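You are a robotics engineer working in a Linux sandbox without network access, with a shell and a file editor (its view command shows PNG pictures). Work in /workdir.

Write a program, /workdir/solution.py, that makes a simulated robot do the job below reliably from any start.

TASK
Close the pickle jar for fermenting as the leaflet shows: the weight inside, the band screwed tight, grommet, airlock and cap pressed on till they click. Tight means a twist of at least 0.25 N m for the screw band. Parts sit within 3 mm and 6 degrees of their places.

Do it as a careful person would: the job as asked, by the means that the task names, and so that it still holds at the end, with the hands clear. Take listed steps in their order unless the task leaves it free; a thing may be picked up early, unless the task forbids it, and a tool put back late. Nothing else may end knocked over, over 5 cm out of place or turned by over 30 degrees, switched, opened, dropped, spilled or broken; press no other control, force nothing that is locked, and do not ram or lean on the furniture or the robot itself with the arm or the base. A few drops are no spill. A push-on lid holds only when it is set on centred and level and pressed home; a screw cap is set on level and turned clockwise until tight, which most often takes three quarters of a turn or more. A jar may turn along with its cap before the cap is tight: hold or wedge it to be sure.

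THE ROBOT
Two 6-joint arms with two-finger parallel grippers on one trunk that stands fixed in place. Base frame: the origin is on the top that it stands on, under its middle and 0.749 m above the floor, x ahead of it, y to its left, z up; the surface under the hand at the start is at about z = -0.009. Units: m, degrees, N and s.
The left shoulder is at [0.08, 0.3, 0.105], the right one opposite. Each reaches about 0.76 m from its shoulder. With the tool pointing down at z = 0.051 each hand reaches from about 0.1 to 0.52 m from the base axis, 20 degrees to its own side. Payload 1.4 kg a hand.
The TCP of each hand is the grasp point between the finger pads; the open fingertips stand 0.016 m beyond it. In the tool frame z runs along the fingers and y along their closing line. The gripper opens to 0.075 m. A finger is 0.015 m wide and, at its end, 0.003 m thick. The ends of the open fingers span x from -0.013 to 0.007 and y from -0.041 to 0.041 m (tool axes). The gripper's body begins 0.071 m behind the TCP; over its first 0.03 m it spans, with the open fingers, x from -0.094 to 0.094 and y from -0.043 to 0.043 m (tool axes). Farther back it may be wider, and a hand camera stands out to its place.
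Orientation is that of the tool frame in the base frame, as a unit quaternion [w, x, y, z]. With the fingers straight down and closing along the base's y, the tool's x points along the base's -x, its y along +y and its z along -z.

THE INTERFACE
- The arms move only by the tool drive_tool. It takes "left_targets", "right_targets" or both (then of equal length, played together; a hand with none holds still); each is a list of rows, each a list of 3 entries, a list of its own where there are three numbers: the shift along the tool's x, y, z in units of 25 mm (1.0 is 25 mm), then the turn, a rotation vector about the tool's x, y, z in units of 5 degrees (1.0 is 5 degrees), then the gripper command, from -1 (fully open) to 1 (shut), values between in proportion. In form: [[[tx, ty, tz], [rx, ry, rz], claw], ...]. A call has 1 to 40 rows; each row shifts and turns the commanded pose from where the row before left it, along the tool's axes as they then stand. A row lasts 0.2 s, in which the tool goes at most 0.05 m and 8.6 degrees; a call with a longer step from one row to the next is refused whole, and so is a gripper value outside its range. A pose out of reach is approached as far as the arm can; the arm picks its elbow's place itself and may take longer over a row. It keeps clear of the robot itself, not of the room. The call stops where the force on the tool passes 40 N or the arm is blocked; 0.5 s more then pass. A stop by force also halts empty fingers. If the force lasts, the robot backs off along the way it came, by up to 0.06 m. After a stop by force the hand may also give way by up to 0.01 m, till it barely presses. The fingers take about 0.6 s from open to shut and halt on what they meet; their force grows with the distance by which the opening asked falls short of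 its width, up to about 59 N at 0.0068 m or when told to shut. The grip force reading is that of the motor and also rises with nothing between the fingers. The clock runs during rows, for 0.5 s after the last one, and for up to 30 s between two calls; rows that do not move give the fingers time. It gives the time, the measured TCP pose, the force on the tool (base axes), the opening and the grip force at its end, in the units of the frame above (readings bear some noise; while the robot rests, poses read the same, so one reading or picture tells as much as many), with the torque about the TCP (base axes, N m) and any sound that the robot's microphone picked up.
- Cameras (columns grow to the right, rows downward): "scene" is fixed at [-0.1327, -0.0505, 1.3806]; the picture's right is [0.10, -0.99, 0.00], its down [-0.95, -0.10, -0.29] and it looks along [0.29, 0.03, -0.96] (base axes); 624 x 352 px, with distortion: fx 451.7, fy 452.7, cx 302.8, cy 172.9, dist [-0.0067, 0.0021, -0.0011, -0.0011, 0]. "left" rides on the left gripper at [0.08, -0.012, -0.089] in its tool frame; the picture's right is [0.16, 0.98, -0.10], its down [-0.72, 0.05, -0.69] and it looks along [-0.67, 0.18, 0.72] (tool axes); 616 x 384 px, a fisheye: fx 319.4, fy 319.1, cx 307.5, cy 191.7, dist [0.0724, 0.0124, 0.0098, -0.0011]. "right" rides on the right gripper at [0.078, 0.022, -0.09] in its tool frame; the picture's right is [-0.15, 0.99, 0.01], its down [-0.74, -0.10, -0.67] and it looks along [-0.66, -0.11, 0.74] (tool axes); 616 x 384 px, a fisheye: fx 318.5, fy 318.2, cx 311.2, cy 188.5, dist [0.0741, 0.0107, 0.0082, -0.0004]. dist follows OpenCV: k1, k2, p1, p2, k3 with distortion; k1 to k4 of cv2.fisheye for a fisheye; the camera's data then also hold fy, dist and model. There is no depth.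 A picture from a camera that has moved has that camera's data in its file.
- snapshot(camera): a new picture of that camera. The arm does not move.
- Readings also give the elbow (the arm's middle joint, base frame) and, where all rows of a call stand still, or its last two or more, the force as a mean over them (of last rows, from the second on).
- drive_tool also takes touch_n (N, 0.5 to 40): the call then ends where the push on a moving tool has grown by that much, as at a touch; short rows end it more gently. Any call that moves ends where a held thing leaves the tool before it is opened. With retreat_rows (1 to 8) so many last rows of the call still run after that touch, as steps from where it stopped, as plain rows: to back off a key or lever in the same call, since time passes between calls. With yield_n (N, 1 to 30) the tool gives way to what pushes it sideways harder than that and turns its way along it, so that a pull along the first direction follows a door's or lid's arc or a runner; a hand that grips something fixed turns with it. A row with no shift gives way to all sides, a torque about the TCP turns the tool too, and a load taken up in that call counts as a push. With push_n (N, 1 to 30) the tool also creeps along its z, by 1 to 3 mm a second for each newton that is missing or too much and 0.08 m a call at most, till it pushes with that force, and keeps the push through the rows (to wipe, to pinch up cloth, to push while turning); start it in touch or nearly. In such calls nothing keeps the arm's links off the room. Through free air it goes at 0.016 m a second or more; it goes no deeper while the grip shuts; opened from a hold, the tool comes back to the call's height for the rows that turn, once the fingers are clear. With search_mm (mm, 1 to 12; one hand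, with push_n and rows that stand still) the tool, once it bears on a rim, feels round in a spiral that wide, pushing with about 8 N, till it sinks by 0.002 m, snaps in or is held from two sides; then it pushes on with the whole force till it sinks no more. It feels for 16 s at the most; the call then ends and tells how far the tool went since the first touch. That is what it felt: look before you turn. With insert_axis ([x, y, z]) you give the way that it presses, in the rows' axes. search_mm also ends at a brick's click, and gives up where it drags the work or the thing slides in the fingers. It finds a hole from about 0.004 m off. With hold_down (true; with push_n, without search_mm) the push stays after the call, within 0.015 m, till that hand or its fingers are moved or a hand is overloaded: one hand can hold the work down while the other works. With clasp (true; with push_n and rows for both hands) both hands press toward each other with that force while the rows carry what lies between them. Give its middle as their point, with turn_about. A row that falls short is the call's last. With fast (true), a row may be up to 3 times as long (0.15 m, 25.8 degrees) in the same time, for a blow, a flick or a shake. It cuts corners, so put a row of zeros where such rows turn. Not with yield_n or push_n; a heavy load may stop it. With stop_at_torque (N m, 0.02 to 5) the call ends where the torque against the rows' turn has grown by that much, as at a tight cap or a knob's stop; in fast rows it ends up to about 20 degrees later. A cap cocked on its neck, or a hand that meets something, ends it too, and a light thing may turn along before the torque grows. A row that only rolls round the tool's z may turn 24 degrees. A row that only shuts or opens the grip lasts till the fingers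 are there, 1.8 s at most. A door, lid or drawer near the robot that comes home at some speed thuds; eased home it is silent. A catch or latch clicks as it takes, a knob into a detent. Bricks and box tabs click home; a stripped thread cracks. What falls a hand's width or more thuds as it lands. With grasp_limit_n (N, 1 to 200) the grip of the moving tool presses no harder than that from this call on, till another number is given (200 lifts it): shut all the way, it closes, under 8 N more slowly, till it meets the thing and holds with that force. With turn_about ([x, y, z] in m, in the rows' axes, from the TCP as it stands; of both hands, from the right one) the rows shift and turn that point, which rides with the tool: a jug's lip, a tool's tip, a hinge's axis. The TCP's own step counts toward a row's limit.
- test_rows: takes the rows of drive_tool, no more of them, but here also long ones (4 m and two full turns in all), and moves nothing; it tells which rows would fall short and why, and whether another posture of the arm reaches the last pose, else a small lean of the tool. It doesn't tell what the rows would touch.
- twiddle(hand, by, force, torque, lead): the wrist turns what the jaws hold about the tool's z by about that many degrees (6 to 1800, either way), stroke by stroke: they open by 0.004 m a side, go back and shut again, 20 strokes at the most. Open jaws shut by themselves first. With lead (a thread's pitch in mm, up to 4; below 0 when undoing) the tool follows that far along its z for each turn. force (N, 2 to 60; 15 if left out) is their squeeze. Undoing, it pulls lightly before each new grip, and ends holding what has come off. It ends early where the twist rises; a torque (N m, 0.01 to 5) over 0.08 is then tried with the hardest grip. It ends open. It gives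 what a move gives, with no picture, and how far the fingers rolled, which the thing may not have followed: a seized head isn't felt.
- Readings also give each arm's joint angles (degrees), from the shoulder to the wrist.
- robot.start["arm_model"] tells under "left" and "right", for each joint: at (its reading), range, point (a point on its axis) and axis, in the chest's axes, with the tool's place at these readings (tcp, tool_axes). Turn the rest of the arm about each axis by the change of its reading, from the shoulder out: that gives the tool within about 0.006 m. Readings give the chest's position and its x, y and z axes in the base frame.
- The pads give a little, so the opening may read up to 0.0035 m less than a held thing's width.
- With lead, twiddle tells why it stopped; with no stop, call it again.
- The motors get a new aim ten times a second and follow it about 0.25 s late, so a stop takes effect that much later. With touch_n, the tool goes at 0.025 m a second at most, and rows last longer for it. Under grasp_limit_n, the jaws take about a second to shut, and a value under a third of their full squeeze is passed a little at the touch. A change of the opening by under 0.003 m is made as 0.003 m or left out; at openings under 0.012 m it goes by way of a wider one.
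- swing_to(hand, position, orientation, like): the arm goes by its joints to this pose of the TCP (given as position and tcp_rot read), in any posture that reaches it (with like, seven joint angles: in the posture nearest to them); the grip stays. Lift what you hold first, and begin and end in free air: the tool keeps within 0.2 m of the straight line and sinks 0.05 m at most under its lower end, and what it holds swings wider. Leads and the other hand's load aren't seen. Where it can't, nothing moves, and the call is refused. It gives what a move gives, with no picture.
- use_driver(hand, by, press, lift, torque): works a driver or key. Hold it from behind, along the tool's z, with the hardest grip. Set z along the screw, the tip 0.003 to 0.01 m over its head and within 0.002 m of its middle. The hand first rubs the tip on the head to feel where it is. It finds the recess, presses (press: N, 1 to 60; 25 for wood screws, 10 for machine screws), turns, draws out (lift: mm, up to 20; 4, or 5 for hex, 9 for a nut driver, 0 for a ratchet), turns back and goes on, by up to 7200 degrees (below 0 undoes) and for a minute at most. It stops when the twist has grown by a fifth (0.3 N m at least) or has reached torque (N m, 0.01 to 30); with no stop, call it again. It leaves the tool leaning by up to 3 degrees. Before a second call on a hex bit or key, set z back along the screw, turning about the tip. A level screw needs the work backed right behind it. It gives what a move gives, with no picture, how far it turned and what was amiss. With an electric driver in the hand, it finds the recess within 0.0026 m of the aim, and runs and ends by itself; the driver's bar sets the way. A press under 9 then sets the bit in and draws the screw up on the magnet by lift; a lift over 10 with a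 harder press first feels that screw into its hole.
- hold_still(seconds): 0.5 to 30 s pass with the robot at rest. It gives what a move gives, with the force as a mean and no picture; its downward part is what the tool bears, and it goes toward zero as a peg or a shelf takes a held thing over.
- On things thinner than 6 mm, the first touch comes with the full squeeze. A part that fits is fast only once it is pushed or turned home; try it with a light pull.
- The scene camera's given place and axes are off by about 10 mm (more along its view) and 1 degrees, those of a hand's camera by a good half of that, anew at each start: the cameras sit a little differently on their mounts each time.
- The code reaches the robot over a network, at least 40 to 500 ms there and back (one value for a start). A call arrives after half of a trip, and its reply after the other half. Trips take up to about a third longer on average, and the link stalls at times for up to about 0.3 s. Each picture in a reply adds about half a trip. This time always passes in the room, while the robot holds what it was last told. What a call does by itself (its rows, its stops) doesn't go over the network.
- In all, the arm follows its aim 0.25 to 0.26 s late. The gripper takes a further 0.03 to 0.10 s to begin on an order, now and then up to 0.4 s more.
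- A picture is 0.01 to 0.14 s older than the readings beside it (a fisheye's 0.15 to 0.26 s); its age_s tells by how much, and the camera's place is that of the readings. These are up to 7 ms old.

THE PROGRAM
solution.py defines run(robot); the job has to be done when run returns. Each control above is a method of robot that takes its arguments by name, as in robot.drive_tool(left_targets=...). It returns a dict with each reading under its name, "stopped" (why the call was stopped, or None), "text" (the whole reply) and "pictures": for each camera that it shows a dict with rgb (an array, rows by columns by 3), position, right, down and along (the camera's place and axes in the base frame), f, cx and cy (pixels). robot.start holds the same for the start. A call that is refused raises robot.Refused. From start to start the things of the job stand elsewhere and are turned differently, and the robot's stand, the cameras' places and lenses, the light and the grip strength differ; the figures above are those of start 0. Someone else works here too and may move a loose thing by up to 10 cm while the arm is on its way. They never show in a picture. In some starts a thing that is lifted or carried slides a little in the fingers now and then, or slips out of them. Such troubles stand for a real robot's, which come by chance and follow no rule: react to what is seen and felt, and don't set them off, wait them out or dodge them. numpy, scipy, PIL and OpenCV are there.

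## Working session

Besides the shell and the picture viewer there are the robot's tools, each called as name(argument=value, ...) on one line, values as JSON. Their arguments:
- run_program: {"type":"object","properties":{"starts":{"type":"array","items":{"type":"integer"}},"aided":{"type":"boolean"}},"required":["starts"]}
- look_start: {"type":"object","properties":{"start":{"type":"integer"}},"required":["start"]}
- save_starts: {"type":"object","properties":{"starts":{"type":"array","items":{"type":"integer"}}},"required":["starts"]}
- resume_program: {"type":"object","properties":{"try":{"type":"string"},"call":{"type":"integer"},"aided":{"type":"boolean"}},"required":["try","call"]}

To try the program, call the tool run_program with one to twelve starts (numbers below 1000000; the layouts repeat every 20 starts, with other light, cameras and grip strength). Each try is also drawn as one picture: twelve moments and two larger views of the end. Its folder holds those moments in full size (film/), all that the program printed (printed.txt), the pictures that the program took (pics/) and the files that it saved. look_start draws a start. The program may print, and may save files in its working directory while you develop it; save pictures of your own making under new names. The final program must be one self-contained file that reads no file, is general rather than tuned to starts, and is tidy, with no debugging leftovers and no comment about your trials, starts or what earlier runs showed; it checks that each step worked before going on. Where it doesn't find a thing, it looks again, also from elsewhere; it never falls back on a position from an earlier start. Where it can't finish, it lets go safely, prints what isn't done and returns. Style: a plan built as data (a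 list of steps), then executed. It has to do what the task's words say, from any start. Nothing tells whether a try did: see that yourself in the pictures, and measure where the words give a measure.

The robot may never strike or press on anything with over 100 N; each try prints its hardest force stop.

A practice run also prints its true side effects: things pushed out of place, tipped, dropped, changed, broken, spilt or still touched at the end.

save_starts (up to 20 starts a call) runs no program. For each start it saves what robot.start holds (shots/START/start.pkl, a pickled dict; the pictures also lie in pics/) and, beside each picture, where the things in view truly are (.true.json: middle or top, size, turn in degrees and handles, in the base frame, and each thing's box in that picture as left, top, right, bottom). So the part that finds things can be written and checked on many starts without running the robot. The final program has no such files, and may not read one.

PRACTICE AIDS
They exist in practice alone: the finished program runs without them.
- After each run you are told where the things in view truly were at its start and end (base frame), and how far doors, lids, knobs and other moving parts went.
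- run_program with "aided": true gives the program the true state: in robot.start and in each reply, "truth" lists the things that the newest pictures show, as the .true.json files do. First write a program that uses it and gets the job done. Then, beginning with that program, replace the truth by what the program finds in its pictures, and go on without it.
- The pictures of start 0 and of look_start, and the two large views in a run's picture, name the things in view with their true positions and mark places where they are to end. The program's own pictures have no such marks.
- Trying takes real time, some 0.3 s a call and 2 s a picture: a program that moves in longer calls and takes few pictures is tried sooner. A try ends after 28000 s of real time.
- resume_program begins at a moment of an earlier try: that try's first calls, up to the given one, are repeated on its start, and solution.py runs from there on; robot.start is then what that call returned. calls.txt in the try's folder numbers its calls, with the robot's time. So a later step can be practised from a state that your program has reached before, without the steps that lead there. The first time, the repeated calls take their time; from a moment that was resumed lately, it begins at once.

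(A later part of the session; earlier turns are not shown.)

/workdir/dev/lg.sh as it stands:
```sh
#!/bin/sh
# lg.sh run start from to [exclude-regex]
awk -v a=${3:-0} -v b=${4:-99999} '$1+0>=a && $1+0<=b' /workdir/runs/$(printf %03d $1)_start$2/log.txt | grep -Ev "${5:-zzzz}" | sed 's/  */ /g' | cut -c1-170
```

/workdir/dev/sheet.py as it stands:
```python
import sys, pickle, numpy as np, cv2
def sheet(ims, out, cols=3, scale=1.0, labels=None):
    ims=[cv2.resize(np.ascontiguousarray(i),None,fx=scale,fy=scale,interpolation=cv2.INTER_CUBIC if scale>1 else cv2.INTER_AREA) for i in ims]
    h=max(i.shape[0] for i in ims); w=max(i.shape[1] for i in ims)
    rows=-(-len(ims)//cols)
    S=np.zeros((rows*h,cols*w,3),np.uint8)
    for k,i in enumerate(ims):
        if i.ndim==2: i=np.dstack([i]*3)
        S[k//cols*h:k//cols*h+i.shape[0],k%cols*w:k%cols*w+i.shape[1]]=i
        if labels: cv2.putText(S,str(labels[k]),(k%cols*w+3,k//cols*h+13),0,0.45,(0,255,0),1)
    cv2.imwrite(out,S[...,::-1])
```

```bash
cd /workdir && awk '/=== put the float/,/=== press the cap/' runs/030_start204/log.txt | grep -vE '^ *[0-9]+ +[lr] n[0-9]|sight |blend|lower \(|watch|twist' | cut -c1-170 | head -190
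```

```text
 414 === put the float into the airlock t=746.3
 414  present
 414   take
 414    grip left cost inf q(-129 36 -73 19 62 61) pitch 22
 414    grip right cost inf q(132 30 -68 -22 -18 -13) pitch 24
 414   rearrange
 414    take
 414     grip left cost inf q(-124 52 -80 29 36 79) pitch 50
 414     grip right cost inf q(129 53 -86 -1 -13 -21) pitch 50
 414  PRINT Setback: there is no way to grip the airlock float.
 414  recover
 414  present
 414   find
 419    note airlock float True s0.52 (-23 -107 -2) t88.6 T(-18 -113 4) t90
 419   take
 419    grip left cost inf q(-129 36 -72 17 63 59) pitch 22
 419    grip right cost inf q(131 29 -67 -23 -18 -12) pitch 24
 419   rearrange
 419    take
 419     grip left cost inf q(-124 52 -80 28 37 78) pitch 50
 419     grip right cost 20.6 q(135 95 -124 39 -21 -20) pitch 90
 422     note airlock float True s0.57 (-22 -109 0) t89.8 T(-18 -113 4) t90
 422     grip right cost 19.9 q(137 84 -115 28 -24 -14) pitch 80
 437     hold airlock float (3.8 -2.2 0.2) ax(-54.6 0.5)
 437    set_down
 453     LOWERED -2.4 T(354 -71 26) t44
 453     let_go
 456   take
 456    grip left cost 4.9 q(-47 57 -67 30 -1 -56) pitch 22
 456    grip right cost 3.9 q(40 62 -73 19 1 -16) pitch 24
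 458    note airlock float True s0.64 (354 -57 13) t87.1 T(356 -62 19) t89
 458    grip right cost inf q(47 -12 -0 -98 -13 -172) pitch 24
 458    grip left cost inf q(-26 4 -56 -115 -71 -101) pitch 22
 458    grip right cost inf q(47 -12 -0 -98 -13 -172) pitch 24
 458   rearrange
 458    take
 458     grip left cost 9.3 q(-38 53 -67 25 -43 71) pitch 45
 458     grip right cost 18.9 q(42 48 -56 7 1 -22) pitch 85
 461     note airlock float True s0.60 (350 -62 17) t90.5 T(356 -62 19) t89
 461     grip left cost 8.9 q(-39 45 -53 11 -43 72) pitch 50
 471     hold airlock float (0.7 -0.1 1.1) ax(43.6 0.5)
 471    set_down
 478     LOWERED 1.1 T(421 208 4) t90
 478     let_go
 483   take
 483    grip left cost inf q(12 56 -148 148 -51 -155) pitch 22
 483    grip right cost inf q(71 -1 -0 -42 -56 -43) pitch 24
 483   rearrange
 483    take
 483     grip left cost 6.1 q(-5 86 -120 69 -25 27) pitch 50
 483     grip right cost 22.8 q(63 34 -44 47 -11 -78) pitch 90
 485     note airlock float True s0.60 (421 213 4) t89.4 T(423 209 4) t89
 485     grip left cost 7.1 q(-4 86 -118 67 -25 28) pitch 50
 495     hold airlock float (-0.7 -0.6 -0.4) ax(44.1 0.6)
 495    set_down
 501     LOWERED 2.4 T(435 296 4) t89
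 501     let_go
 505   take
 505    grip left cost inf q(27 56 -148 148 -51 -155) pitch 22
 505    grip right cost inf q(74 0 -0 -28 -63 -60) pitch 24
 505   rearrange
 505    take
 505     grip left cost 6.1 q(9 87 -120 69 -25 28) pitch 50
 505     grip right cost inf q(54 23 -32 63 9 84) pitch 95
 507     note airlock float True s0.60 (434 300 5) t89.4 T(435 296 4) t89
 507     grip left cost 7.2 q(9 85 -118 66 -25 28) pitch 50
 518     hold airlock float (0.1 -0.1 -0.5) ax(43.5 0.6)
 518    set_down
 524     LOWERED 2.0 T(423 206 4) t89
 524     let_go
 528  PRINT Setback: there is no good grip on the airlock float.
 528  recover
 528  present
 528   take
 528    grip left cost inf q(12 56 -148 148 -51 -155) pitch 22
 528    grip right cost inf q(71 -1 -0 -41 -56 -43) pitch 24
 528   rearrange
 528    take
 528     grip left cost 6.1 q(-5 86 -120 69 -25 27) pitch 50
 528     grip right cost 21.4 q(62 33 -40 38 -34 103) pitch 65
 530     note airlock float True s0.62 (421 209 4) t89.3 T(423 205 4) t89
 530     grip left cost 7.1 q(-5 86 -118 67 -24 26) pitch 50
 542     hold airlock float (0.6 -0.1 -0.3) ax(43.8 0.4)
 542    set_down
 551     LOWERED 2.2 T(433 296 4) t90
 551     let_go
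 554   take
 554    grip left cost inf q(27 57 -148 147 -51 -154) pitch 22
 554    grip right cost inf q(74 0 -0 -27 -63 -61) pitch 24
 554   rearrange
 554    take
 554     grip left cost 6.1 q(10 87 -120 69 -25 28) pitch 50
 554     grip right cost inf q(54 22 -32 63 9 84) pitch 95
 556     note airlock float True s0.58 (432 301 5) t89.3 T(434 296 4) t89
 556     grip left cost 7.1 q(10 86 -118 67 -25 28) pitch 50
 565     hold airlock float (0.6 -0.2 -0.1) ax(43.8 0.3)
 565    set_down
 571     LOWERED 2.5 T(435 295 4) t90
 571     let_go
 574   take
 574    grip left cost inf q(-0 40 -158 190 -0 175) pitch 22
 574    grip right cost inf q(74 -1 -0 36 -62 -129) pitch 24
 574   rearrange
 574    take
 574     grip left cost 6.5 q(5 91 -126 79 -9 -6) pitch 50
 574     grip right cost inf q(55 17 -15 48 5 63) pitch 70
 576     note airlock float True s0.61 (436 300 4) t89.7 T(436 295 4) t89
 576     grip left cost 6.9 q(5 89 -124 76 -10 -5) pitch 50
 590     hold airlock float (1.2 -0.0 1.1) ax(43.7 0.2)
 590    set_down
 595     LOWERED 1.8 T(422 209 4) t90
 595     let_go
 603   take
 603    grip left cost inf q(12 55 -148 150 -50 -156) pitch 22
 603    grip right cost inf q(71 -1 -0 -41 -57 -43) pitch 24
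 603   rearrange
 603    take
 603     grip left cost 6.1 q(-5 86 -120 70 -24 27) pitch 50
 603     grip right cost 23.1 q(63 34 -44 47 -11 -79) pitch 90
 605     note airlock float True s0.61 (421 212 4) t90.4 T(423 208 4) t90
 605     grip left cost 7.1 q(-5 87 -120 70 -24 27) pitch 50
 616     hold airlock float (0.4 -0.2 -0.6) ax(43.3 0.5)
 616    set_down
 624     LOWERED 2.3 T(436 296 4) t90
 624     let_go
 628  PRINT Setback: there is no good grip on the airlock float.
 628  recover
 628  present
 628   take
 628    grip left cost inf q(26 55 -148 150 -51 -156) pitch 22
 628    grip right cost inf q(74 0 -0 -27 -64 -61) pitch 24
 628   rearrange
 628    take
 628     grip left cost 6.1 q(9 87 -120 70 -24 27) pitch 50
 628     grip right cost inf q(53 22 -31 63 9 83) pitch 95
 630     note airlock float True s0.59 (435 300 4) t89.6 T(437 296 4) t89
 630     grip left cost 7.1 q(9 86 -118 68 -24 27) pitch 50
 639     hold airlock float (-0.2 0.2 -0.0) ax(44.0 0.4)
 639    set_down
 645     LOWERED 2.6 T(422 207 4) t90
 645     let_go
 648   take
 648    grip left cost inf q(12 57 -148 147 -51 -155) pitch 22
 648    grip right cost inf q(71 -1 -0 -41 -56 -44) pitch 24
 648   rearrange
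 648    take
 648     grip left cost 6.1 q(-5 87 -120 68 -25 27) pitch 50
 648     grip right cost 19.9 q(64 30 -33 32 -40 106) pitch 60
 650     note airlock float True s0.61 (419 210 4) t89.4 T(421 206 4) t89
 650     grip left cost 7.1 q(-5 86 -119 67 -25 28) pitch 50
 662     hold airlock float (0.5 -0.1 -0.5) ax(43.7 0.3)
 662    set_down
 668     LOWERED 2.6 T(435 295 4) t90
 668     let_go
 671   take
 671    grip left cost inf q(-1 41 -158 189 0 175) pitch 22
 671    grip right cost inf q(74 -0 -0 35 -62 -129) pitch 24
 671   rearrange
 671    take
 671     grip left cost 6.6 q(9 90 -125 78 -17 -8) pitch 50
 671     grip right cost inf q(54 17 -16 48 6 63) pitch 70
 673     note airlock float True s0.58 (435 299 4) t90.6 T(435 295 4) t89
 673     grip left cost 7.5 q(5 90 -125 77 -10 -5) pitch 50
 685  PRINT Setback: the hand does not come to rest where it should.
 685  recover
 686  present
 686   take
 686    grip left cost inf q(1 42 -158 187 -2 -184) pitch 22
 686    grip right cost inf q(73 -0 -0 33 -62 -127) pitch 24
 686   rearrange
 686    take
 686     grip left cost 9.2 q(5 90 -125 77 -10 -5) pitch 50
 686     grip right cost inf q(56 22 -26 56 -1 65) pitch 65
 688     note airlock float True s0.61 (435 301 4) t90.0 T(435 295 4) t89
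 688     grip left cost 10.1 q(5 90 -124 76 -9 -6) pitch 50
 700     hold airlock float (2.0 -0.3 1.2) ax(43.7 0.5)
 700    set_down
 710     LOWERED -0.0 T(435 295 11) t25
 710     let_go
 713   take
 713    grip left cost 4.5 q(12 84 -112 61 -18 -23) pitch 22
 713    grip right cost inf q(62 12 -0 -34 1 -114) pitch 24
 715    note airlock float True s0.82 (439 285 9) t2.1 T(439 280 8) t0
 715    weigh -9.0 -> (441.1 284.7 -8.4)
 715    grip left cost 7.4 q(-4 74 -94 42 9 -30) pitch 22
 715    grip left cost 3.9 q(-0 74 -94 42 -11 23) pitch 22
 715    grip right cost inf q(55 14 -0 -27 19 -130) pitch 24
 717    note airlock float True s0.82 (438 283 6) t1.4 T(439 280 8) t0
 717    weigh -9.0 -> (438.4 282.7 -8.9)
 717    grip left cost 4.6 q(-1 75 -95 42 -11 23) pitch 22
```

```bash
cd /workdir/dev && ./lg.sh 030 204 495 505 | cut -c1-190; echo; ./lg.sh 030 204 700 713 | cut -c1-190; echo; ./lg.sh 030 204 437 458 | cut -c1-190;  echo; ./lg.sh 030 204 673 686 | cut -c1-190
```

```text
awk: fatal: cannot open file `/workdir/runs/024_start204/log.txt' for reading: No such file or directory
awk: fatal: cannot open file `/workdir/runs/024_start204/log.txt' for reading: No such file or directory
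awk: fatal: cannot open file `/workdir/runs/024_start204/log.txt' for reading: No such file or directory
awk: fatal: cannot open file `/workdir/runs/024_start204/log.txt' for reading: No such file or directory
```

```bash
cd /workdir/dev && ./lg.sh 030 209 96 120 | cut -c1-230; echo; ./lg.sh 030 207 223 232 | cut -c1-330; cat ../runs/029_start209/printed.txt; head -5 ../runs/029_start209/calls.txt | cut -c1-300
```

```text
Setback: the fingers did not close on the vented lid.
The jar is closed.
1 1.3 s swing_to
2 5.6 s drive_tool
3 6.4 s swing_to
4 10.7 s drive_tool
5 10.9 s snapshotawk: fatal: cannot open file `/workdir/runs/024_start209/log.txt' for reading: No such file or directory
awk: fatal: cannot open file `/workdir/runs/024_start207/log.txt' for reading: No such file or directory
```

```bash
cd /workdir/dev; ./lg.sh 30 204 495 505 | cut -c1-190; echo; ./lg.sh 30 204 700 713 | cut -c1-190; echo; ./lg.sh 30 204 437 458 | cut -c1-190;  echo; ./lg.sh 30 204 673 686 | cut -c1-190
```

```text
 495 sight check_hold ['l'] r10 s0.72 d(0.1 -0.9 0.2) ax(-41.1 39.9) sd(2.6 2.2 1.2)
 495 hold airlock float (-0.7 -0.6 -0.4) ax(44.1 0.6)
 495 set_down
 496 l n6 (412 312 34) e(0.5 0.5 -0.7) F(1 0 0) Mz0.00 w20.3 T(433 296 24) t89
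 497 l n4 (411 311 18) e(-0.7 -0.5 0.7) F(-0 0 2) Mz0.01 w20.3 T(432 296 9) t90
 497 lower (3, 0.006)
 498 l n3 (411 312 15) e(-0.7 0.8 -1.0) F(0 -0 1) Mz0.03 w20.3 T(432 296 6) t89
 499 l n3 (411 311 13) e(-0.6 0.4 -0.6) F(-1 -0 2) Mz0.01 w20.3 T(433 296 4) t90
 500 l n3 (412 311 12) e(1.0 -0.5 0.8) F(0 0 4) Mz-0.02 w20.3 T(434 296 4) t90
 501 l n3 (413 312 12) e(5.4 -0.0 4.1) F(1 1 7) Mz0.04 w20.3 T(435 296 4) t89
 501 LOWERED 2.4 T(435 296 4) t89
 501 let_go
 502 l n3 (413 311 12) e(1.8 -0.5 1.6) F(-1 -0 2) Mz0.02 w20.3 T(435 296 4) t89
 503 l n2 (413 312 12) e(1.3 0.6 1.1) F(-0 -1 2) Mz0.02 w30.4 T(435 296 4) t89
 504 l n5 (410 309 26) e(-1.5 -2.4 -2.2) F(-1 0 -2) Mz-0.07 w30.4 T(435 296 4) t89
 505 l n5 (394 321 49) e(-0.5 0.1 -2.1) F(2 -0 -2) Mz0.07 w30.4 T(435 296 4) t89
 505 take
 505 grip left cost inf q(27 56 -148 148 -51 -155) pitch 22
 505 grip right cost inf q(74 0 -0 -28 -63 -60) pitch 24
 505 rearrange
 505 take
 505 grip left cost 6.1 q(9 87 -120 69 -25 28) pitch 50
 505 grip right cost inf q(54 23 -32 63 9 84) pitch 95

 700 sight check_hold ['l'] r10 s0.68 d(-1.1 -0.3 0.7) ax(-57.3 0.0) sd(3.4 0.2 1.3)
 700 hold airlock float (2.0 -0.3 1.2) ax(43.7 0.5)
 700 set_down
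 701 l n18 (431 298 55) e(0.1 -1.8 -2.9) F(-1 1 1) Mz0.01 w20.3 T(435 294 33) t25
 702 l n4 (430 299 38) e(-0.0 -0.9 -2.5) F(-1 0 1) Mz0.04 w20.3 T(435 294 16) t25
 703 l n3 (431 298 39) e(0.0 -1.7 -3.8) F(-4 1 -0) Mz0.01 w20.3 T(435 294 17) t25
 704 l n3 (431 299 40) e(0.7 -1.5 -4.1) F(1 -0 0) Mz0.02 w20.3 T(436 294 18) t25
 704 lower (3, 0.006)
 705 l n3 (431 300 39) e(-0.0 -0.9 -2.6) F(-3 0 0) Mz0.03 w20.3 T(435 295 17) t25
 706 l n3 (430 300 37) e(-0.8 -0.7 -2.0) F(0 -0 1) Mz0.05 w20.3 T(434 295 16) t25
 707 l n3 (431 299 34) e(-0.8 -0.1 -2.1) F(-5 2 0) Mz0.02 w20.3 T(436 295 12) t25
 708 l n3 (430 300 33) e(-0.6 -0.4 -1.8) F(6 -2 1) Mz0.05 w20.3 T(434 295 11) t25
 709 l n3 (430 299 33) e(-1.4 -0.2 0.7) F(-3 1 1) Mz0.03 w20.3 T(435 295 11) t25
 710 l n3 (430 299 32) e(-1.7 0.4 2.6) F(-1 0 3) Mz0.02 w20.3 T(435 295 11) t25
 710 LOWERED -0.0 T(435 295 11) t25
 710 let_go
 711 l n2 (432 299 29) e(-0.5 -0.2 -1.0) F(1 0 1) Mz0.01 w30.1 T(439 280 8) t0
 712 l n6 (430 300 49) e(-0.8 -0.8 -3.0) F(-4 1 -1) Mz-0.01 w30.1 T(439 280 8) t0
 713 l n5 (436 290 76) e(0.1 0.7 -3.2) F(-0 0 -2) Mz-0.03 w30.1 T(439 280 8) t0
 713 take
 713 grip left cost 4.5 q(12 84 -112 61 -18 -23) pitch 22
 713 grip right cost inf q(62 12 -0 -34 1 -114) pitch 24

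 437 sight check_hold ['r'] r10 s0.38 d(4.1 -2.2 6.1) ax(-51.4 24.3) sd(0.4 1.5 2.6)
 437 hold airlock float (3.8 -2.2 0.2) ax(-54.6 0.5)
 437 set_down
 439 r n42 (348 -71 72) e(0.7 -1.2 0.1) F(-0 0 2) Mz0.03 w19.9 T(352 -75 49) t27
 440 r n4 (347 -72 53) e(-0.4 -1.8 -1.9) F(-0 -0 2) Mz0.01 w19.9 T(350 -76 30) t27
 441 r n3 (348 -71 53) e(0.6 -2.6 -3.3) F(-2 -0 0) Mz0.03 w19.9 T(352 -75 30) t27
 442 r n3 (347 -70 54) e(0.5 -2.2 -4.2) F(1 0 -1) Mz-0.01 w19.9 T(352 -75 30) t27
 442 lower (3, 0.006)
 443 r n3 (347 -70 54) e(0.4 -1.9 -1.3) F(0 -0 2) Mz0.03 w19.9 T(352 -75 31) t27
 444 r n3 (347 -70 50) e(-0.0 -2.3 -2.6) F(1 -0 1) Mz-0.01 w19.9 T(351 -75 27) t27
 445 r n3 (348 -70 49) e(0.8 -2.6 -1.5) F(-0 -0 2) Mz0.02 w19.9 T(352 -75 26) t27
 446 r n3 (349 -69 49) e(1.9 -1.2 0.3) F(1 0 3) Mz-0.02 w19.9 T(353 -74 26) t30
 447 r n3 (349 -68 48) e(3.2 0.4 2.4) F(-1 -1 3) Mz-0.04 w19.9 T(353 -73 26) t33
 448 r n3 (349 -67 48) e(4.9 2.8 5.4) F(1 1 1) Mz0.05 w19.9 T(353 -73 26) t34
 449 r n3 (350 -68 47) e(4.6 0.5 4.6) F(-2 0 4) Mz-0.02 w19.9 T(354 -73 26) t36
 450 r n3 (350 -68 47) e(7.9 4.2 10.5) F(-0 -0 4) Mz0.04 w19.9 T(354 -73 26) t37
 451 r n3 (351 -67 46) e(8.5 5.1 11.4) F(-2 -1 5) Mz0.01 w19.9 T(354 -72 26) t41
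 452 r n3 (351 -67 46) e(12.1 8.3 15.6) F(3 3 4) Mz0.03 w19.9 T(354 -72 26) t41
 453 r n3 (351 -66 45) e(11.0 8.1 14.8) F(-0 0 6) Mz0.01 w19.9 T(354 -71 26) t44
 453 LOWERED -2.4 T(354 -71 26) t44
 453 let_go
 454 r n2 (341 -75 30) e(1.6 -0.8 -0.0) F(1 1 1) Mz0.03 w30.1 T(355 -61 19) t90
 455 r n8 (343 -71 62) e(-0.1 -0.4 -2.0) F(1 -0 -3) Mz0.02 w30.1 T(356 -62 19) t89
 456 r n5 (330 -90 81) e(0.8 0.0 0.3) F(2 3 0) Mz-0.05 w30.1 T(356 -62 19) t89
 456 take
 456 grip left cost 4.9 q(-47 57 -67 30 -1 -56) pitch 22
 456 grip right cost 3.9 q(40 62 -73 19 1 -16) pitch 24
 457 r n10 (353 -68 90) e(1.0 -0.8 -0.7) F(-3 -3 -1) Mz-0.05 w42.0 T(356 -62 19) t89
 458 note airlock float True s0.64 (354 -57 13) t87.1 T(356 -62 19) t89
 458 grip right cost inf q(47 -12 -0 -98 -13 -172) pitch 24
 458 grip left cost inf q(-26 4 -56 -115 -71 -101) pitch 22
 458 grip right cost inf q(47 -12 -0 -98 -13 -172) pitch 24
 458 rearrange
 458 take
 458 grip left cost 9.3 q(-38 53 -67 25 -43 71) pitch 45
 458 grip right cost 18.9 q(42 48 -56 7 1 -22) pitch 85

 673 note airlock float True s0.58 (435 299 4) t90.6 T(435 295 4) t89
 673 grip left cost 7.5 q(5 90 -125 77 -10 -5) pitch 50
 674 l n6 (406 299 18) e(-2.3 -2.2 -2.7) F(-3 0 0) Mz0.01 w42.3 T(435 295 4) t89
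 675 l n3 (411 301 21) e(0.5 -2.0 -1.6) F(-3 -0 -0) Mz0.00 w42.3 T(435 295 4) t89
 676 l n3 (410 302 21) e(1.3 -1.8 -1.5) F(3 0 -1) Mz-0.01 w42.3 T(435 295 4) t89
 677 l n5 (411 301 14) e(-2.6 -2.1 -2.7) F(-10 0 10) Mz0.11 w42.3 T(435 295 4) t89
 678 l n3 (411 301 14) e(-2.5 -1.7 -2.4) F(-6 -0 7) Mz0.13 w42.3 T(435 295 4) t89
 679 l n3 (411 302 13) e(-4.2 -0.4 -3.5) F(-10 -1 11) Mz0.24 w42.3 T(435 295 4) t89
 680 l n3 (411 301 14) e(-5.9 -0.4 -4.4) F(-9 -0 13) Mz0.24 w42.3 T(435 295 4) t89
 681 l n3 (411 300 14) e(-7.8 -1.1 -5.2) F(-8 1 14) Mz0.19 w42.3 T(435 295 4) t89
 682 l n3 (411 301 14) e(-8.7 -0.5 -5.6) F(-8 -0 13) Mz0.17 w42.3 T(435 295 4) t89
 683 l n3 (412 301 14) e(-9.4 -0.2 -5.9) F(-11 -1 11) Mz0.16 w42.3 T(435 295 4) t89
 684 l n3 (412 302 13) e(-10.2 0.7 -6.6) F(-13 -0 15) Mz0.29 w42.3 T(435 295 4) t89
 685 l n3 (412 301 14) e(-10.8 -0.1 -6.9) F(-13 -0 13) Mz0.26 w42.3 T(435 295 4) t89
 685 PRINT Setback: the hand does not come to rest where it should.
 685 recover
 686 l n5 (422 302 52) e(0.3 1.4 -2.5) F(0 -0 -3) Mz0.04 w42.3 T(435 295 4) t89
 686 present
 686 take
 686 grip left cost inf q(1 42 -158 187 -2 -184) pitch 22
 686 grip right cost inf q(73 -0 -0 33 -62 -127) pitch 24
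 686 rearrange
 686 take
 686 grip left cost 9.2 q(5 90 -125 77 -10 -5) pitch 50
 686 grip right cost inf q(56 22 -26 56 -1 65) pitch 65
```

```bash
cd /workdir/dev && ./lg.sh 30 209 96 120 | cut -c1-230; echo; ./lg.sh 30 207 223 232 | cut -c1-330
```

```text
 96 r n10 (210 -145 73) e(-1.6 -0.8 0.3) F(-1 -0 1) Mz0.00 w24.1 T(232 -158 15) t0
 97 note sealing ring True s0.76 (241 -150 12) t0.2 T(232 -158 15) t0
 97 weigh 8.8 -> (241.3 -150.4 8.6)
 97 grip right cost 3.5 q(46 103 -123 37 -0 -1) pitch 16
 98 r n6 (219 -139 38) e(-1.4 -1.6 0.2) F(-1 0 1) Mz-0.03 w24.1 T(232 -158 15) t0
 99 r n3 (221 -138 37) e(-1.4 -1.5 -0.4) F(0 1 -0) Mz-0.06 w24.1 T(232 -158 15) t0
 99 lower (4, 0.005)
 100 r n3 (223 -136 35) e(-1.0 -1.0 0.4) F(-1 -1 1) Mz-0.01 w24.1 T(232 -158 15) t0
 101 r n3 (223 -136 33) e(-1.0 -1.2 0.4) F(0 1 1) Mz-0.02 w24.1 T(232 -158 15) t0
 102 r n3 (223 -135 32) e(-0.4 -0.6 0.8) F(-0 -0 2) Mz-0.02 w24.1 T(232 -158 15) t0
 103 r n3 (223 -135 30) e(-0.2 -0.1 0.8) F(-0 -0 2) Mz-0.05 w24.1 T(232 -158 15) t0
 104 r n3 (222 -136 27) e(-0.3 -0.7 0.2) F(-1 0 1) Mz-0.03 w24.1 T(232 -158 15) t0
 105 r n3 (222 -136 27) e(-0.7 -0.6 1.6) F(-1 -1 9) Mz-0.04 w24.1 T(232 -158 15) t0
 105 LOWERED 0.0 
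 105 weigh 8.6 -> (241.3 -150.4 8.6)
 106 r n4 (223 -135 29) e(-0.3 0.4 -0.7) F(0 -0 -2) Mz-0.01 w24.1 T(232 -158 15) t0
 107 r n3 (223 -134 30) e(-0.3 1.6 -0.5) F(-1 -2 -1) Mz-0.01 w24.1 T(232 -158 15) t0
 108 r n3 (223 -135 31) e(0.2 2.1 0.6) F(1 2 -0) Mz-0.03 w24.1 T(232 -158 15) t0
 109 r n3 (222 -136 30) e(-0.4 1.3 0.5) F(0 1 0) Mz-0.02 w24.1 T(232 -158 15) t0
 110 r n2 (222 -137 30) e(-0.3 1.2 0.5) F(-0 0 0) Mz0.01 w7.3 T(233 -156 15) t1
 111 ! drive_tool {'stopped': 'stopped in row 2 (right hand): the force on the tool passed its limit at 40 N (the readings are from after the stop); the commanded pose is
 111 r n2 (222 -136 31) e(0.0 0.0 0.0) F(-0 -0 3) Mz-0.02 w6.3 T(233 -157 15) t1
 112 r n5 (223 -137 44) e(0.8 -1.0 -1.6) F(-0 1 -2) Mz0.01 w5.9 T(232 -159 26) t6
 113 r n4 (222 -136 60) e(0.1 -0.0 -1.1) F(0 -1 -2) Mz0.02 w5.9 T(232 -158 42) t6
 114 sight check_hold ['r'] r27 s0.62 d(0.7 0.1 -4.1) ax(5.1 0.6) sd(1.0 0.5 1.3)
 114 hold sealing ring (-0.6 -24.4 4.1) ax(-19.6 -3.1)
 116 r n15 (242 88 182) e(-0.2 0.4 0.9) F(-1 -2 -1) Mz0.02 w5.9 me(-0.2 0.6 30.9) t0.4 T(-3 -7 32) t1
 117 sight check_hold ['r'] r27 s0.65 d(-0.4 -0.1 0.4) ax(0.5 -0.2) sd(0.9 0.8 1.3)
 117 hold sealing ring (-0.7 -24.3 4.0) ax(-19.9 -3.6)
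 117 sight sight_seat ['r'] r42 s0.30 d(2.0 7.6 3.9) ax(0.1 0.4) sd(0.6 0.5 1.2)
 117 SEAT sealing ring own mid(-2.3 -7.0 27.1) t0.5 T(-3 -7 32) t1
 118 r n4 (243 94 170) e(-1.4 -0.8 0.2) F(0 -0 1) Mz0.04 w5.9 me(-1.5 -0.7 19.1) t0.3 T(-2 -1 21) t1
 118 watch left False q(45 114 -78 -1 0 -0) d0.36
 119 r n3 (243 94 162) e(-1.4 -0.6 -1.8) F(2 5 2) Mz0.01 w5.9 me(-1.5 -0.6 11.1) t0.4 T(-2 -1 12) t1
 120 r n3 (245 95 163) e(-0.8 -0.6 -2.3) F(-1 -2 -2) Mz-0.03 w5.9 me(0.2 -0.2 12.0) t0.3 T(-2 0 13) t1

 223 sight views_of_top ['r'] r27 s0.57 d(-1.2 3.9 2.0) ax(0.0 0.1) sd(1.3 2.8 1.5)
 223 sight inspect ['r'] r27 s0.63 d(0.0 0.1 -0.1) ax(0.2 0.3) sd(1.4 3.1 1.5)
 223 like 0.89
 223 blend (-5.5 0.7 -0.0) of (-5.3 -1.0 0.0) (-5.6 4.0 0.0)
 223 blend (-0.0 -0.1 -0.3) of (0.3 -0.5 -0.8) (-0.1 -0.2 -0.1)
 223 blend (-0.0 -0.1 -0.3) of (0.3 -0.5 -0.8) (-0.1 -0.2 -0.1)
 223 blend (-5.5 0.7 -0.0) of (-5.3 -1.0 0.0) (-5.6 4.0 0.0)
 223 INSPECT vented lid True me(-0.0 -0.1 -0.3) t0.3 T(0 -1 1) t0
 223 === screw the band tight t=482.2
 223 present
 223 take
 223 grip left cost inf q(-27 118 -132 10 -9 108) pitch 10
 223 grip right cost 6.8 q(73 44 -52 41 14 -17) pitch 36
 225 l n43 (31 678 356) e(1.5 -0.8 -1.7) F(-0 2 2) Mz-0.03 w75.0 T(185 247 17) t0
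 226 r n23 (198 218 72) e(1.9 2.8 7.4) F(1 6 11) Mz0.01 w74.7 T(185 247 17) t0
 227 r n6 (201 200 126) e(0.5 0.7 -1.5) F(-2 -3 -2) Mz0.02 w74.7 T(185 247 17) t0
 227 PRINT Setback: the arm was stopped on its way.
 227 recover
 228 r n5 (200 200 162) e(-0.4 0.2 0.5) F(-3 -7 -4) Mz0.01 w74.7 T(185 247 17) t0
 228 present
 228 take
 228 grip left cost inf q(-27 118 -132 10 -9 108) pitch 10
 228 grip right cost 9.8 q(73 44 -52 41 14 -17) pitch 36
 228 rearrange
 228 take
 228 grip left cost 2.6 q(-12 102 -125 17 -1 -27) pitch 5
 228 grip right cost 6.7 q(69 36 -36 24 34 -48) pitch 40
 230 r n46 (217 -463 276) e(1.2 -0.9 1.0) F(-0 -0 0) Mz0.01 w74.7 T(185 247 17) t0
 231 l n31 (197 249 75) e(-0.3 0.4 -0.4) F(-0 1 1) Mz-0.02 w75.0 T(185 247 17) t0
 232 note screw band True s0.64 (191 247 14) t0.5 T(185 247 17) t0
 232 weigh 4.5 -> (190.6 247.3 4.3)
 232 grip left cost 3.6 q(-12 102 -125 17 -1 -27) pitch 5
```

```bash
cd /workdir/dev && cat common.py; ls; grep -l "looks.pkl" *.py; cat t18.py | head -40; cat t_flip.py
```

```text
import pickle,json,glob,sys,os,time
os.environ['OMP_NUM_THREADS']=os.environ['OPENBLAS_NUM_THREADS']='1'
for _f in sorted(glob.glob('/workdir/src/s[0-9]_*.py')): exec(compile(open(_f).read(),_f,'exec'))
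from sheet import sheet
cv2.setNumThreads(1)
np.set_printoptions(linewidth=220,suppress=True,precision=2)
NAMES={'pickle jar':'jar','glass weight':'weight','sealing ring':'ring','vented lid':'lid','airlock float':'float','screw band':'band','grommet':'grommet','airlock':'airlock','airlock cap':'cap','pickling board':'board','pickling leaflet':'leaflet'}
def rd(r,h): return Pose(np.array(r[h+'_position']),Rotation.from_quat(np.roll(r[h+'_tcp_rot'],-1)).as_matrix())
def survey_log(s): return pickle.load(open(glob.glob(f'/workdir/runs/01[01]_start{s}/log.pkl')[0],'rb'))
def crop(view, P, size=310, marks=True, pad=24):
    U = view.project(P); u = (U.max(0) + U.min(0)) / 2; k = size / (np.ptp(U, axis=0).max() + pad)
    M = np.array([[-k, 0, size / 2 + k * u[0]], [0, -k, size / 2 + k * u[1]]])
    im = cv2.warpAffine(view.image, M, (size, size), flags=cv2.INTER_CUBIC)
    im = (255 * (im / max(np.percentile(im, 99.5),1)).clip(0, 1) ** 0.7).astype(np.uint8)
    if marks:
        for p,c in zip(U @ M[:, :2].T + M[:, 2],sample(view.clear,U)): cv2.circle(im, tuple((p * 16).astype(int)), 8, (0, 0, 255) if c>.5 else (255,0,255), -1, cv2.LINE_AA, 4)
    return im
def overlay(view, P, im=None, col=(0,255,255)):
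    im = view.image.clip(0,255).astype(np.uint8) if im is None else im
    for p in view.project(P):
        if abs(p).max()<2000: cv2.circle(im, tuple((p * 16).astype(int)), 10, col, -1, cv2.LINE_AA, 4)
    return im
def pmap(f,xs):
    import multiprocessing as mp
    with mp.get_context('fork').Pool(2) as p: return p.map(f,xs,1)
def load_survey(s):
    L=survey_log(s); st=L[0]; M={}
    for i,h in enumerate(('left','right')):
        K=Linkage(st['arm_model'][h],np.array(st['chest position']))
        M[h]=ArmModel(K,rd(st,h),View(st['pictures'][h]),st[h+'_gripper_width'])
    M['scene']=FixedCamera()
    V=[View(L[3]['pictures']['scene'],M['scene'])]
    for e in L[4:]:
        h=e['cam']; V.append(M[h].view(e['pictures'][h],e['read'][h+'_gripper_width']))
    for e in L[1:3]:
        h=e['cam']; V.append(M[h].view(e['pictures'][h],e['read'][h+'_gripper_width']))
    for v,e in zip(V,L[3:]):
        v.arms=[x for h in('left','right') for x in M[h].bodies(M[h].linkage.joints(rd(e['read'],h).place,rd(e['read'],h).axes),e['read'][h+'_gripper_width'])[:2 if e['cam']==h else None]]
    T={}
    for e in L: T.update({NAMES[t['name']]:t for t in e['truth'] if t['name'] in NAMES})
    return M,V,T
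def foot(t): return np.r_[t['centre'][:2],t['foot_top_z'][0]]
def calibrated(s):
    M,V,T=load_survey(s); E,b=pickle.load(open('/workdir/dev/cal.pkl','rb'))[s]; b=Pose(*b)
    for h in M: M[h].errors=E[h]
    for v in V: v.place()
    tb=T['board']; G=b.carrying(Pose(np.zeros(3),np.eye(3)).seen_from(Pose(foot(tb)+.015*UP,about(UP,tb['yaw']*DEG))))
    return M,V,T,b,G
def run_views(path,s):
    M,V,T,b,G=calibrated(s); out=[]
    for e in pickle.load(open(f'/workdir/runs/{path}_start{s}/log.pkl','rb')):
        T=dict(T); T.update({NAMES[t['name']]:t for t in e.get('truth',[]) if t['name'] in NAMES})
        h=e.get('cam')
        if h in('left','right') and e['read']:
            v=M[h].view(e['pictures'][h],e['read'][h+'_gripper_width']); v.tag=e['tag']; v.T=T; v.side=h; v.w=e['read'][h+'_gripper_width']; out.append(v)
    return M,out,b,G
class Fake:
    class Refused(Exception): pass
BY={p.name:p for p in PARTS}; BY['pickle jar']=JAR
def _p(x): return x and Pose(*x)
def rundir(run,s): return f'/workdir/runs/{run:03d}_start{s}'
class Replay:
    def __init__(self,run,s=None):
        self.dir=rundir(run,s) if s is not None else run; self.rec=pickle.load(open(self.dir+'/rec.pkl','rb')); self.looks=pickle.load(open(self.dir+'/looks.pkl','rb'))
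        self.files=sorted((f for f in glob.glob(self.dir+'/pics/*.png') if not f.split('/')[-1].startswith('000_')),key=lambda f:int(f.split('/')[-1].split('_')[0]))
        r=Fake(); r.start=self.rec[0][2]
        for c,p in r.start['pictures'].items(): p['rgb']=cv2.imread(f'{self.dir}/pics/000_{c}.png')[...,::-1]
        self.job=Job(r); self.name=self.dir.split('/')[-1].replace('_start',':')
    def at(self,n):
        L=n if isinstance(n,dict) else next(l for l in self.looks if l['n']==n); J=self.job
        for a in J.arms:
            d=L['arms'][a.side]; a.reading=_p(d['reading']); a.width=a.opening=d['width']; a.load=BY.get(d['load']); a.hold=_p(d['hold']); a.model.errors=d['errors']; a.model.cast=d['cast']
        J.scene_camera.errors,J.scene_camera.cast=L['scene']
        w=L['world']
        if w:
            W=J.world=World.__new__(World); W.board=_p(w['board']); W.fixtures=[(a.model.stand.to_world(a.model.linkage.base), FOOT_PLATE) for a in J.arms]+list(MAST); W.leaflet=_p(w['leaflet']); W.table=W.board.place[2]-BOARD_SIZE[2]; W.poses={BY[k]:_p(v) for k,v in w['poses'].items()}; W.fitted=[BY[k] for k in w['fitted']]
        pic=dict(self.rec[L['n']][2]['pictures'][L['side']]); f=self.files[L['pic']-1]; assert L['side'] in f; pic['rgb']=cv2.imread(f)[...,::-1]
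        arm={a.side:a for a in J.arms}.get(L['side'])
        v=arm.model.view(pic,arm.width) if arm else View(pic,J.scene_camera)
        v.arms=[b for e in J.arms for b in e.model.bodies(e.joints,e.width)[:2 if e is arm else None]]
        v.arm=arm; v.T={NAMES.get(k,k):t for k,t in L['truth'].items()}; v.L=L
        return v
def rundirs(*runs): return [d for r in runs for d in sorted(glob.glob(f'/workdir/runs/{r:03d}_start*')) if os.path.exists(d+'/looks.pkl')]
base0.py
cache
cal.pkl
cal.py
cam.py
col.pkl
common.py
cr.py
debug.py
e.py
e1.py
e2.py
e3.py
e4.py
e5.py
e6.py
e7.py
e8.py
e9.py
ed.py
fing.pkl
fing2.pkl
fit0.py
fits.pkl
in0.k
in0.txt
in1.k
in1.txt
inject.py
kin.py
lg.py
lg.sh
mkres.py
mv.py
pic.py
poses.pkl
pr0.txt
pr1.txt
probe_rows.pkl
q.py
sheet.py
shp.py
solution_022.py
t10.py
t11.py
t12.py
t13.py
t14.py
t15.py
t16.py
t17.py
t18.py
t19.py
t20.py
t21.py
t22.py
t23.py
t24.py
t25.py
t26.py
t27.py
t4.py
t5.py
t6.py
t7.py
t8.py
t9.py
t_aa.py
t_aa2.py
t_body.py
t_c2.py
t_cal.py
t_cal2.py
t_cam.py
t_col.py
t_det.py
t_err.py
t_err2.py
t_find.py
t_fing.py
t_fing2.py
t_fing3.py
t_fit.py
t_flip.py
t_g.py
t_ins.py
t_ins0.py
t_leaf.py
t_lim.py
t_link.py
t_low.py
t_meet.py
t_mount.py
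t_off.py
t_plan.py
t_pose.py
t_pres.py
t_reach.py
t_rz.py
t_s.py
t_shape.py
t_slip.py
t_srv.py
t_stiff.py
t_tone.py
t_tw2.py
t_twin.py
t_watch.py
t_x.py
t_zoom.py
tarm.py
tr.py
tw0.txt
tw1.txt
worlds.pkl
common.py
debug.py
solution_022.py
t10.py
t_off.py
exec(open('common.py').read())
I=[]
for a in sys.argv[1:]:
    r,s,*ns=a.split(':'); R=Replay(int(r),s)
    for n in ns:
        v=R.at(int(n)); J=R.job; W=J.world; J.look=lambda a:v; got=[]; note=W.note; W.note=lambda part,pose,*a:(got.append(pose),note(part,pose,*a))[1]
        p=min(W.poses,key=lambda p:norm(W.poses[p].at(p.grip.height)-v.arm.tool.at(.056)))
        try: J.examine(v.arm,p)
        except Setback: pass
        im=crop(v,p.shape.edges(v,got[-1])[0],260,pad=50); cv2.putText(im,f"{n} s{got[-1].support:.2f} t{angle_between(got[-1].axis,UP)/DEG:.0f}/{v.T[NAMES.get(p.name,p.name)]['tilt']}",(2,12),0,.45,(0,255,0),1); I.append(im)
sheet(I,'/workdir/v/a.png',6)
src=open('t_plan.py').read()
src=src.replace("def one(s):\n","def one(x):\n    s,pi,rest,yaw,where=x\n").replace("out=[f'{s}']","out=[f'{s} {PARTS[pi].name} {rest} {where}']")
i=src.index("        out.append(str((W.poses[JAR]"); j=src.index("    except Setback")
src=src[:i]+'''        p=PARTS[pi]; st=[t for t in PLAN if t.part is p][0]
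        for t in PLAN[2:PLAN.index(st)]: del W.poses[t.part]; W.fitted.append(t.part)
        W.poses[p]=W.resting(p.shape,W.poses[JAR].place+np.r_[where,0],np.cos(rest*DEG)*UP+np.sin(rest*DEG)*heading(yaw*DEG))
        J.fetch(p,W.poses[JAR].at(st.clearance))
'''+src[j:src.index("if __name__")]
exec(src)
rng=np.random.default_rng(int(sys.argv[1])); X=[]
for i,p in enumerate(PARTS):
    for r in p.rests[1:]:
        if len(sys.argv)>2 and p.name.split()[-1] not in sys.argv[2:]: continue
        for k in range(int(os.environ.get('K',2))): X.append((int(rng.integers(20)),i,r,rng.uniform(0,360),(rng.uniform(.08,.16)*heading(rng.uniform(0,3.5))[:2]).round(2)))
pmap(one,X)
```

```bash
cd /workdir && sed -n 40,170p src/s1_geom.py; sed -n 1,75p src/s3_calib.py
```

```text
def turn(vector):
    """Rotation matrices for rotation vectors."""
    vector = np.asarray(vector, float)
    return Rotation.from_rotvec(vector.reshape(-1, 3)).as_matrix().reshape(vector.shape + (3,))


def about(axis, angle):
    return turn(along(angle, axis))


def turn_vector(matrix):
    return Rotation.from_matrix(matrix).as_rotvec()


def apply(matrix, v):
    return (matrix @ np.asarray(v)[..., None])[..., 0]


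def angle_between(a, b):
    return np.arctan2(norm(np.cross(a, b)), dot(a, b))


def swing(a, b):
    """The shortest rotation that takes direction a to direction b."""
    return about(unit(np.cross(a, b)), angle_between(a, b))


def frame(axis):
    """A rotation whose z is the given axis."""
    x = unit(np.cross(LEFT if abs(axis[1]) < 0.9 else AHEAD, axis))
    return np.array([x, np.cross(axis, x), axis]).T


def squared_up(matrix):
    u, _, vt = np.linalg.svd(matrix)
    return u @ vt


def heading(angle):
    return along(np.cos(angle), AHEAD) + along(np.sin(angle), LEFT)


def bearing(v):
    return np.arctan2(v[..., 1], v[..., 0])


def grid(*axes):
    """All combinations of the given values, one in each row."""
    return np.stack(np.meshgrid(*axes, indexing='ij'), -1).reshape(-1, len(axes)).astype(float)


def spread(limit, step):
    count = int(limit / step + 0.5)
    return np.arange(-count, count + 1) * step


def inclined(slopes, step):
    """Directions that are so many degrees off the vertical, toward headings that are step degrees apart."""
    return np.vstack([np.cos(slope * DEG) * UP + np.sin(slope * DEG) * heading(np.arange(0, 360, step) * DEG)
                      if slope % 180 else np.cos(slope * DEG) * UP for slope in slopes])


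def box_distance(points, half):
    """Signed distance to a box around the origin."""
    beyond = abs(points) - half
    return norm(np.maximum(beyond, 0)) + np.minimum(beyond.max(-1), 0)


def hand_axes(yaw, pitch, lean=0.0, roll=0.0):
    """Tool axes for fingers that point down, pitched toward the heading yaw and leant sideways."""
    return (about(UP, yaw) @ about(-LEFT, pitch) @ about(AHEAD, lean)
            @ np.diag([-1.0, 1.0, -1.0]) @ about(UP, roll))


class Linkage:
    """Closed-form kinematics of an arm: base yaw, three pitch joints, wrist lean and roll."""

    def __init__(self, model, chest):
        used = [0, 1, 3, 4, 5, 6]
        points, axes = np.array(model['point'])[used] + chest, np.array(model['axis'])[used]
        tcp, tool = np.array(model['tcp']) + chest, squared_up(np.array(model['tool_axes']).T)
        wrist = points[5] + axes[5] * dot(points[4] - points[5], axes[5])
        self.base = points[0] * FLAT
        plane = np.array([unit((wrist - self.base) * FLAT), UP]).T
        chain = (np.vstack([points[1:4], wrist]) - self.base) @ plane
        self.shoulder, self.lengths = chain[0], norm(np.diff(chain, axis=0))
        self.wrist = (wrist - tcp) @ tool
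        q = self.joints(tcp, tool)
        inward = -heading(q[0] + np.pi / 2)
        own_axes = np.array([UP, inward, inward, inward, np.cross(inward, tool[:, 2]), tool[:, 2]])
        travel = np.radians(np.array(model['range']) - np.array(model['at'])[:, None])[used]
        self.limits = np.sort(q[:, None] + np.sign(dot(own_axes, axes))[:, None] * travel) + [DEG, -DEG]
        self.limits[2, 1] = min(self.limits[2, 1], -12 * DEG)

    def joints(self, position, axes):
        """Joint angles for tool poses; a pose out of reach gives an elbow beyond its limit."""
        upper, fore, link = self.lengths
        wrist = position + axes @ self.wrist - self.base
        yaw = bearing(wrist)
        local = about(UP, -yaw) @ axes
        pitch = np.arctan2(local[..., 0, 2], -local[..., 2, 2])
        out = norm(wrist * FLAT) - link * np.sin(pitch) - self.shoulder[0]
        up = wrist[..., 2] + link * np.cos(pitch) - self.shoulder[1]
        stretch = (out ** 2 + up ** 2 - upper ** 2 - fore ** 2) / (2 * upper * fore)
        elbow = -np.arccos(np.clip(stretch, -1, 1))
        shoulder = np.arctan2(up, out) - np.arctan2(fore * np.sin(elbow), upper + fore * np.cos(elbow))
        return np.stack([yaw, shoulder, elbow, pitch - shoulder - elbow,
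                         np.arcsin(np.clip(local[..., 1, 2], -1, 1)),
                         np.arctan2(local[..., 1, 0], local[..., 1, 1])], -1)

    def skeleton(self, q):
        """Places of shoulder, elbow, wrist pitch joint and wrist centre."""
        out = heading(q[..., 0])
        slopes = np.cumsum(q[..., 1:4], -1) - [0, 0, np.pi / 2]
        points = [self.base + self.shoulder[0] * out + self.shoulder[1] * UP]
        for i, length in enumerate(self.lengths):
            points.append(points[-1] + length * (along(np.cos(slopes[..., i]), out)
                                                 + along(np.sin(slopes[..., i]), UP)))
        return points

    def pose(self, q):
        axes = hand_axes(q[..., 0], q[..., 1:4].sum(-1), q[..., 4], q[..., 5])
        return self.skeleton(q)[-1] - axes @ self.wrist, axes

# ---------------------------------------------------------------- calibration

BOARD_SIZE = np.array([0.480, 0.280, 0.015])
WORK_AREA = np.array([[-0.16, -0.56], [0.72, 0.56]])
CUBE = grid([-1, 1], [-1, 1], [-1, 1])
PALM = grid([-0.090, 0.020], [-0.094, 0.094], [-0.100, -0.066])


class Chart:
    """A regular grid over the table top; its maps are indexed by x, then y."""

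    def __init__(self, cell, area=WORK_AREA):
        self.cell = cell
        xs, ys = (np.arange(low, high, cell) for low, high in area.T)
        self.points = grid(xs, ys, [0]).reshape(len(xs), len(ys), 3).astype(np.float32)

    def offsets(self, reach):
        steps = spread(reach, self.cell)
        return grid(steps, steps, [0]).reshape(len(steps), len(steps), 3)

    def peaks(self, scores, count, apart):
        scores, points = scores.ravel().copy(), self.points.reshape(-1, 3)
        for _ in range(count):
            best = scores.argmax()
            yield points[best].astype(float), float(scores[best])
            scores[norm(points - points[best]) < apart] = -np.inf


def filtered(values, kernel):
    return cv2.filter2D(values.astype(np.float32), -1, kernel.astype(np.float32), borderType=cv2.BORDER_CONSTANT)


class FixedCamera:
    """The scene camera, with the errors of its given place and axes."""
    SPREAD = np.repeat([12 * MM, DEG], 3)

    def __init__(self):
        self.errors, self.cast = np.zeros(6), np.zeros(3)

    def camera(self, given):
        return Pose(given.place + self.errors[:3], turn(self.errors[3:]) @ given.axes)


class ArmModel:
    """Links an arm's readings to its true pose.

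    The errors are six joint offsets, a tilt and a shift of the base, and a turn of the hand's camera.
    """
    SPREAD = np.r_[np.radians([0.4, 1.0, 0.5, 2.5, 1.8, 1.8, 0.3, 1.3]), 9 * MM, 3 * MM, 3 * MM, [0.4 * DEG] * 3]

    def __init__(self, linkage, tool, view, opening):
        self.linkage = linkage
        self.tool_from_camera = tool.seen_from(view.given)
        self.mount = camera_mount(view, tool, opening)
        self.errors, self.cast = np.zeros(len(self.SPREAD)), np.zeros(3)

    @property
    def stand(self):
        tilt = turn(np.r_[self.errors[6:8], 0])
        return Pose(self.linkage.base - tilt @ self.linkage.base + self.errors[8:11], tilt)

    @property
    def limits(self):
        """The least and the greatest readings of the joints at which their true angles are in range too."""
        return np.clip(self.linkage.limits.T - self.errors[:6], *self.linkage.limits.T)

    def slack(self, joints):
        """How far the nearest joint is from its limit."""
        low, high = self.limits
        return np.minimum(joints - low, high - joints).min(-1)

    def pose(self, joints):
        """The true tool pose for joint angles as they are read."""
        return self.stand.carrying(Pose(*self.linkage.pose(joints + self.errors[:6])))
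```

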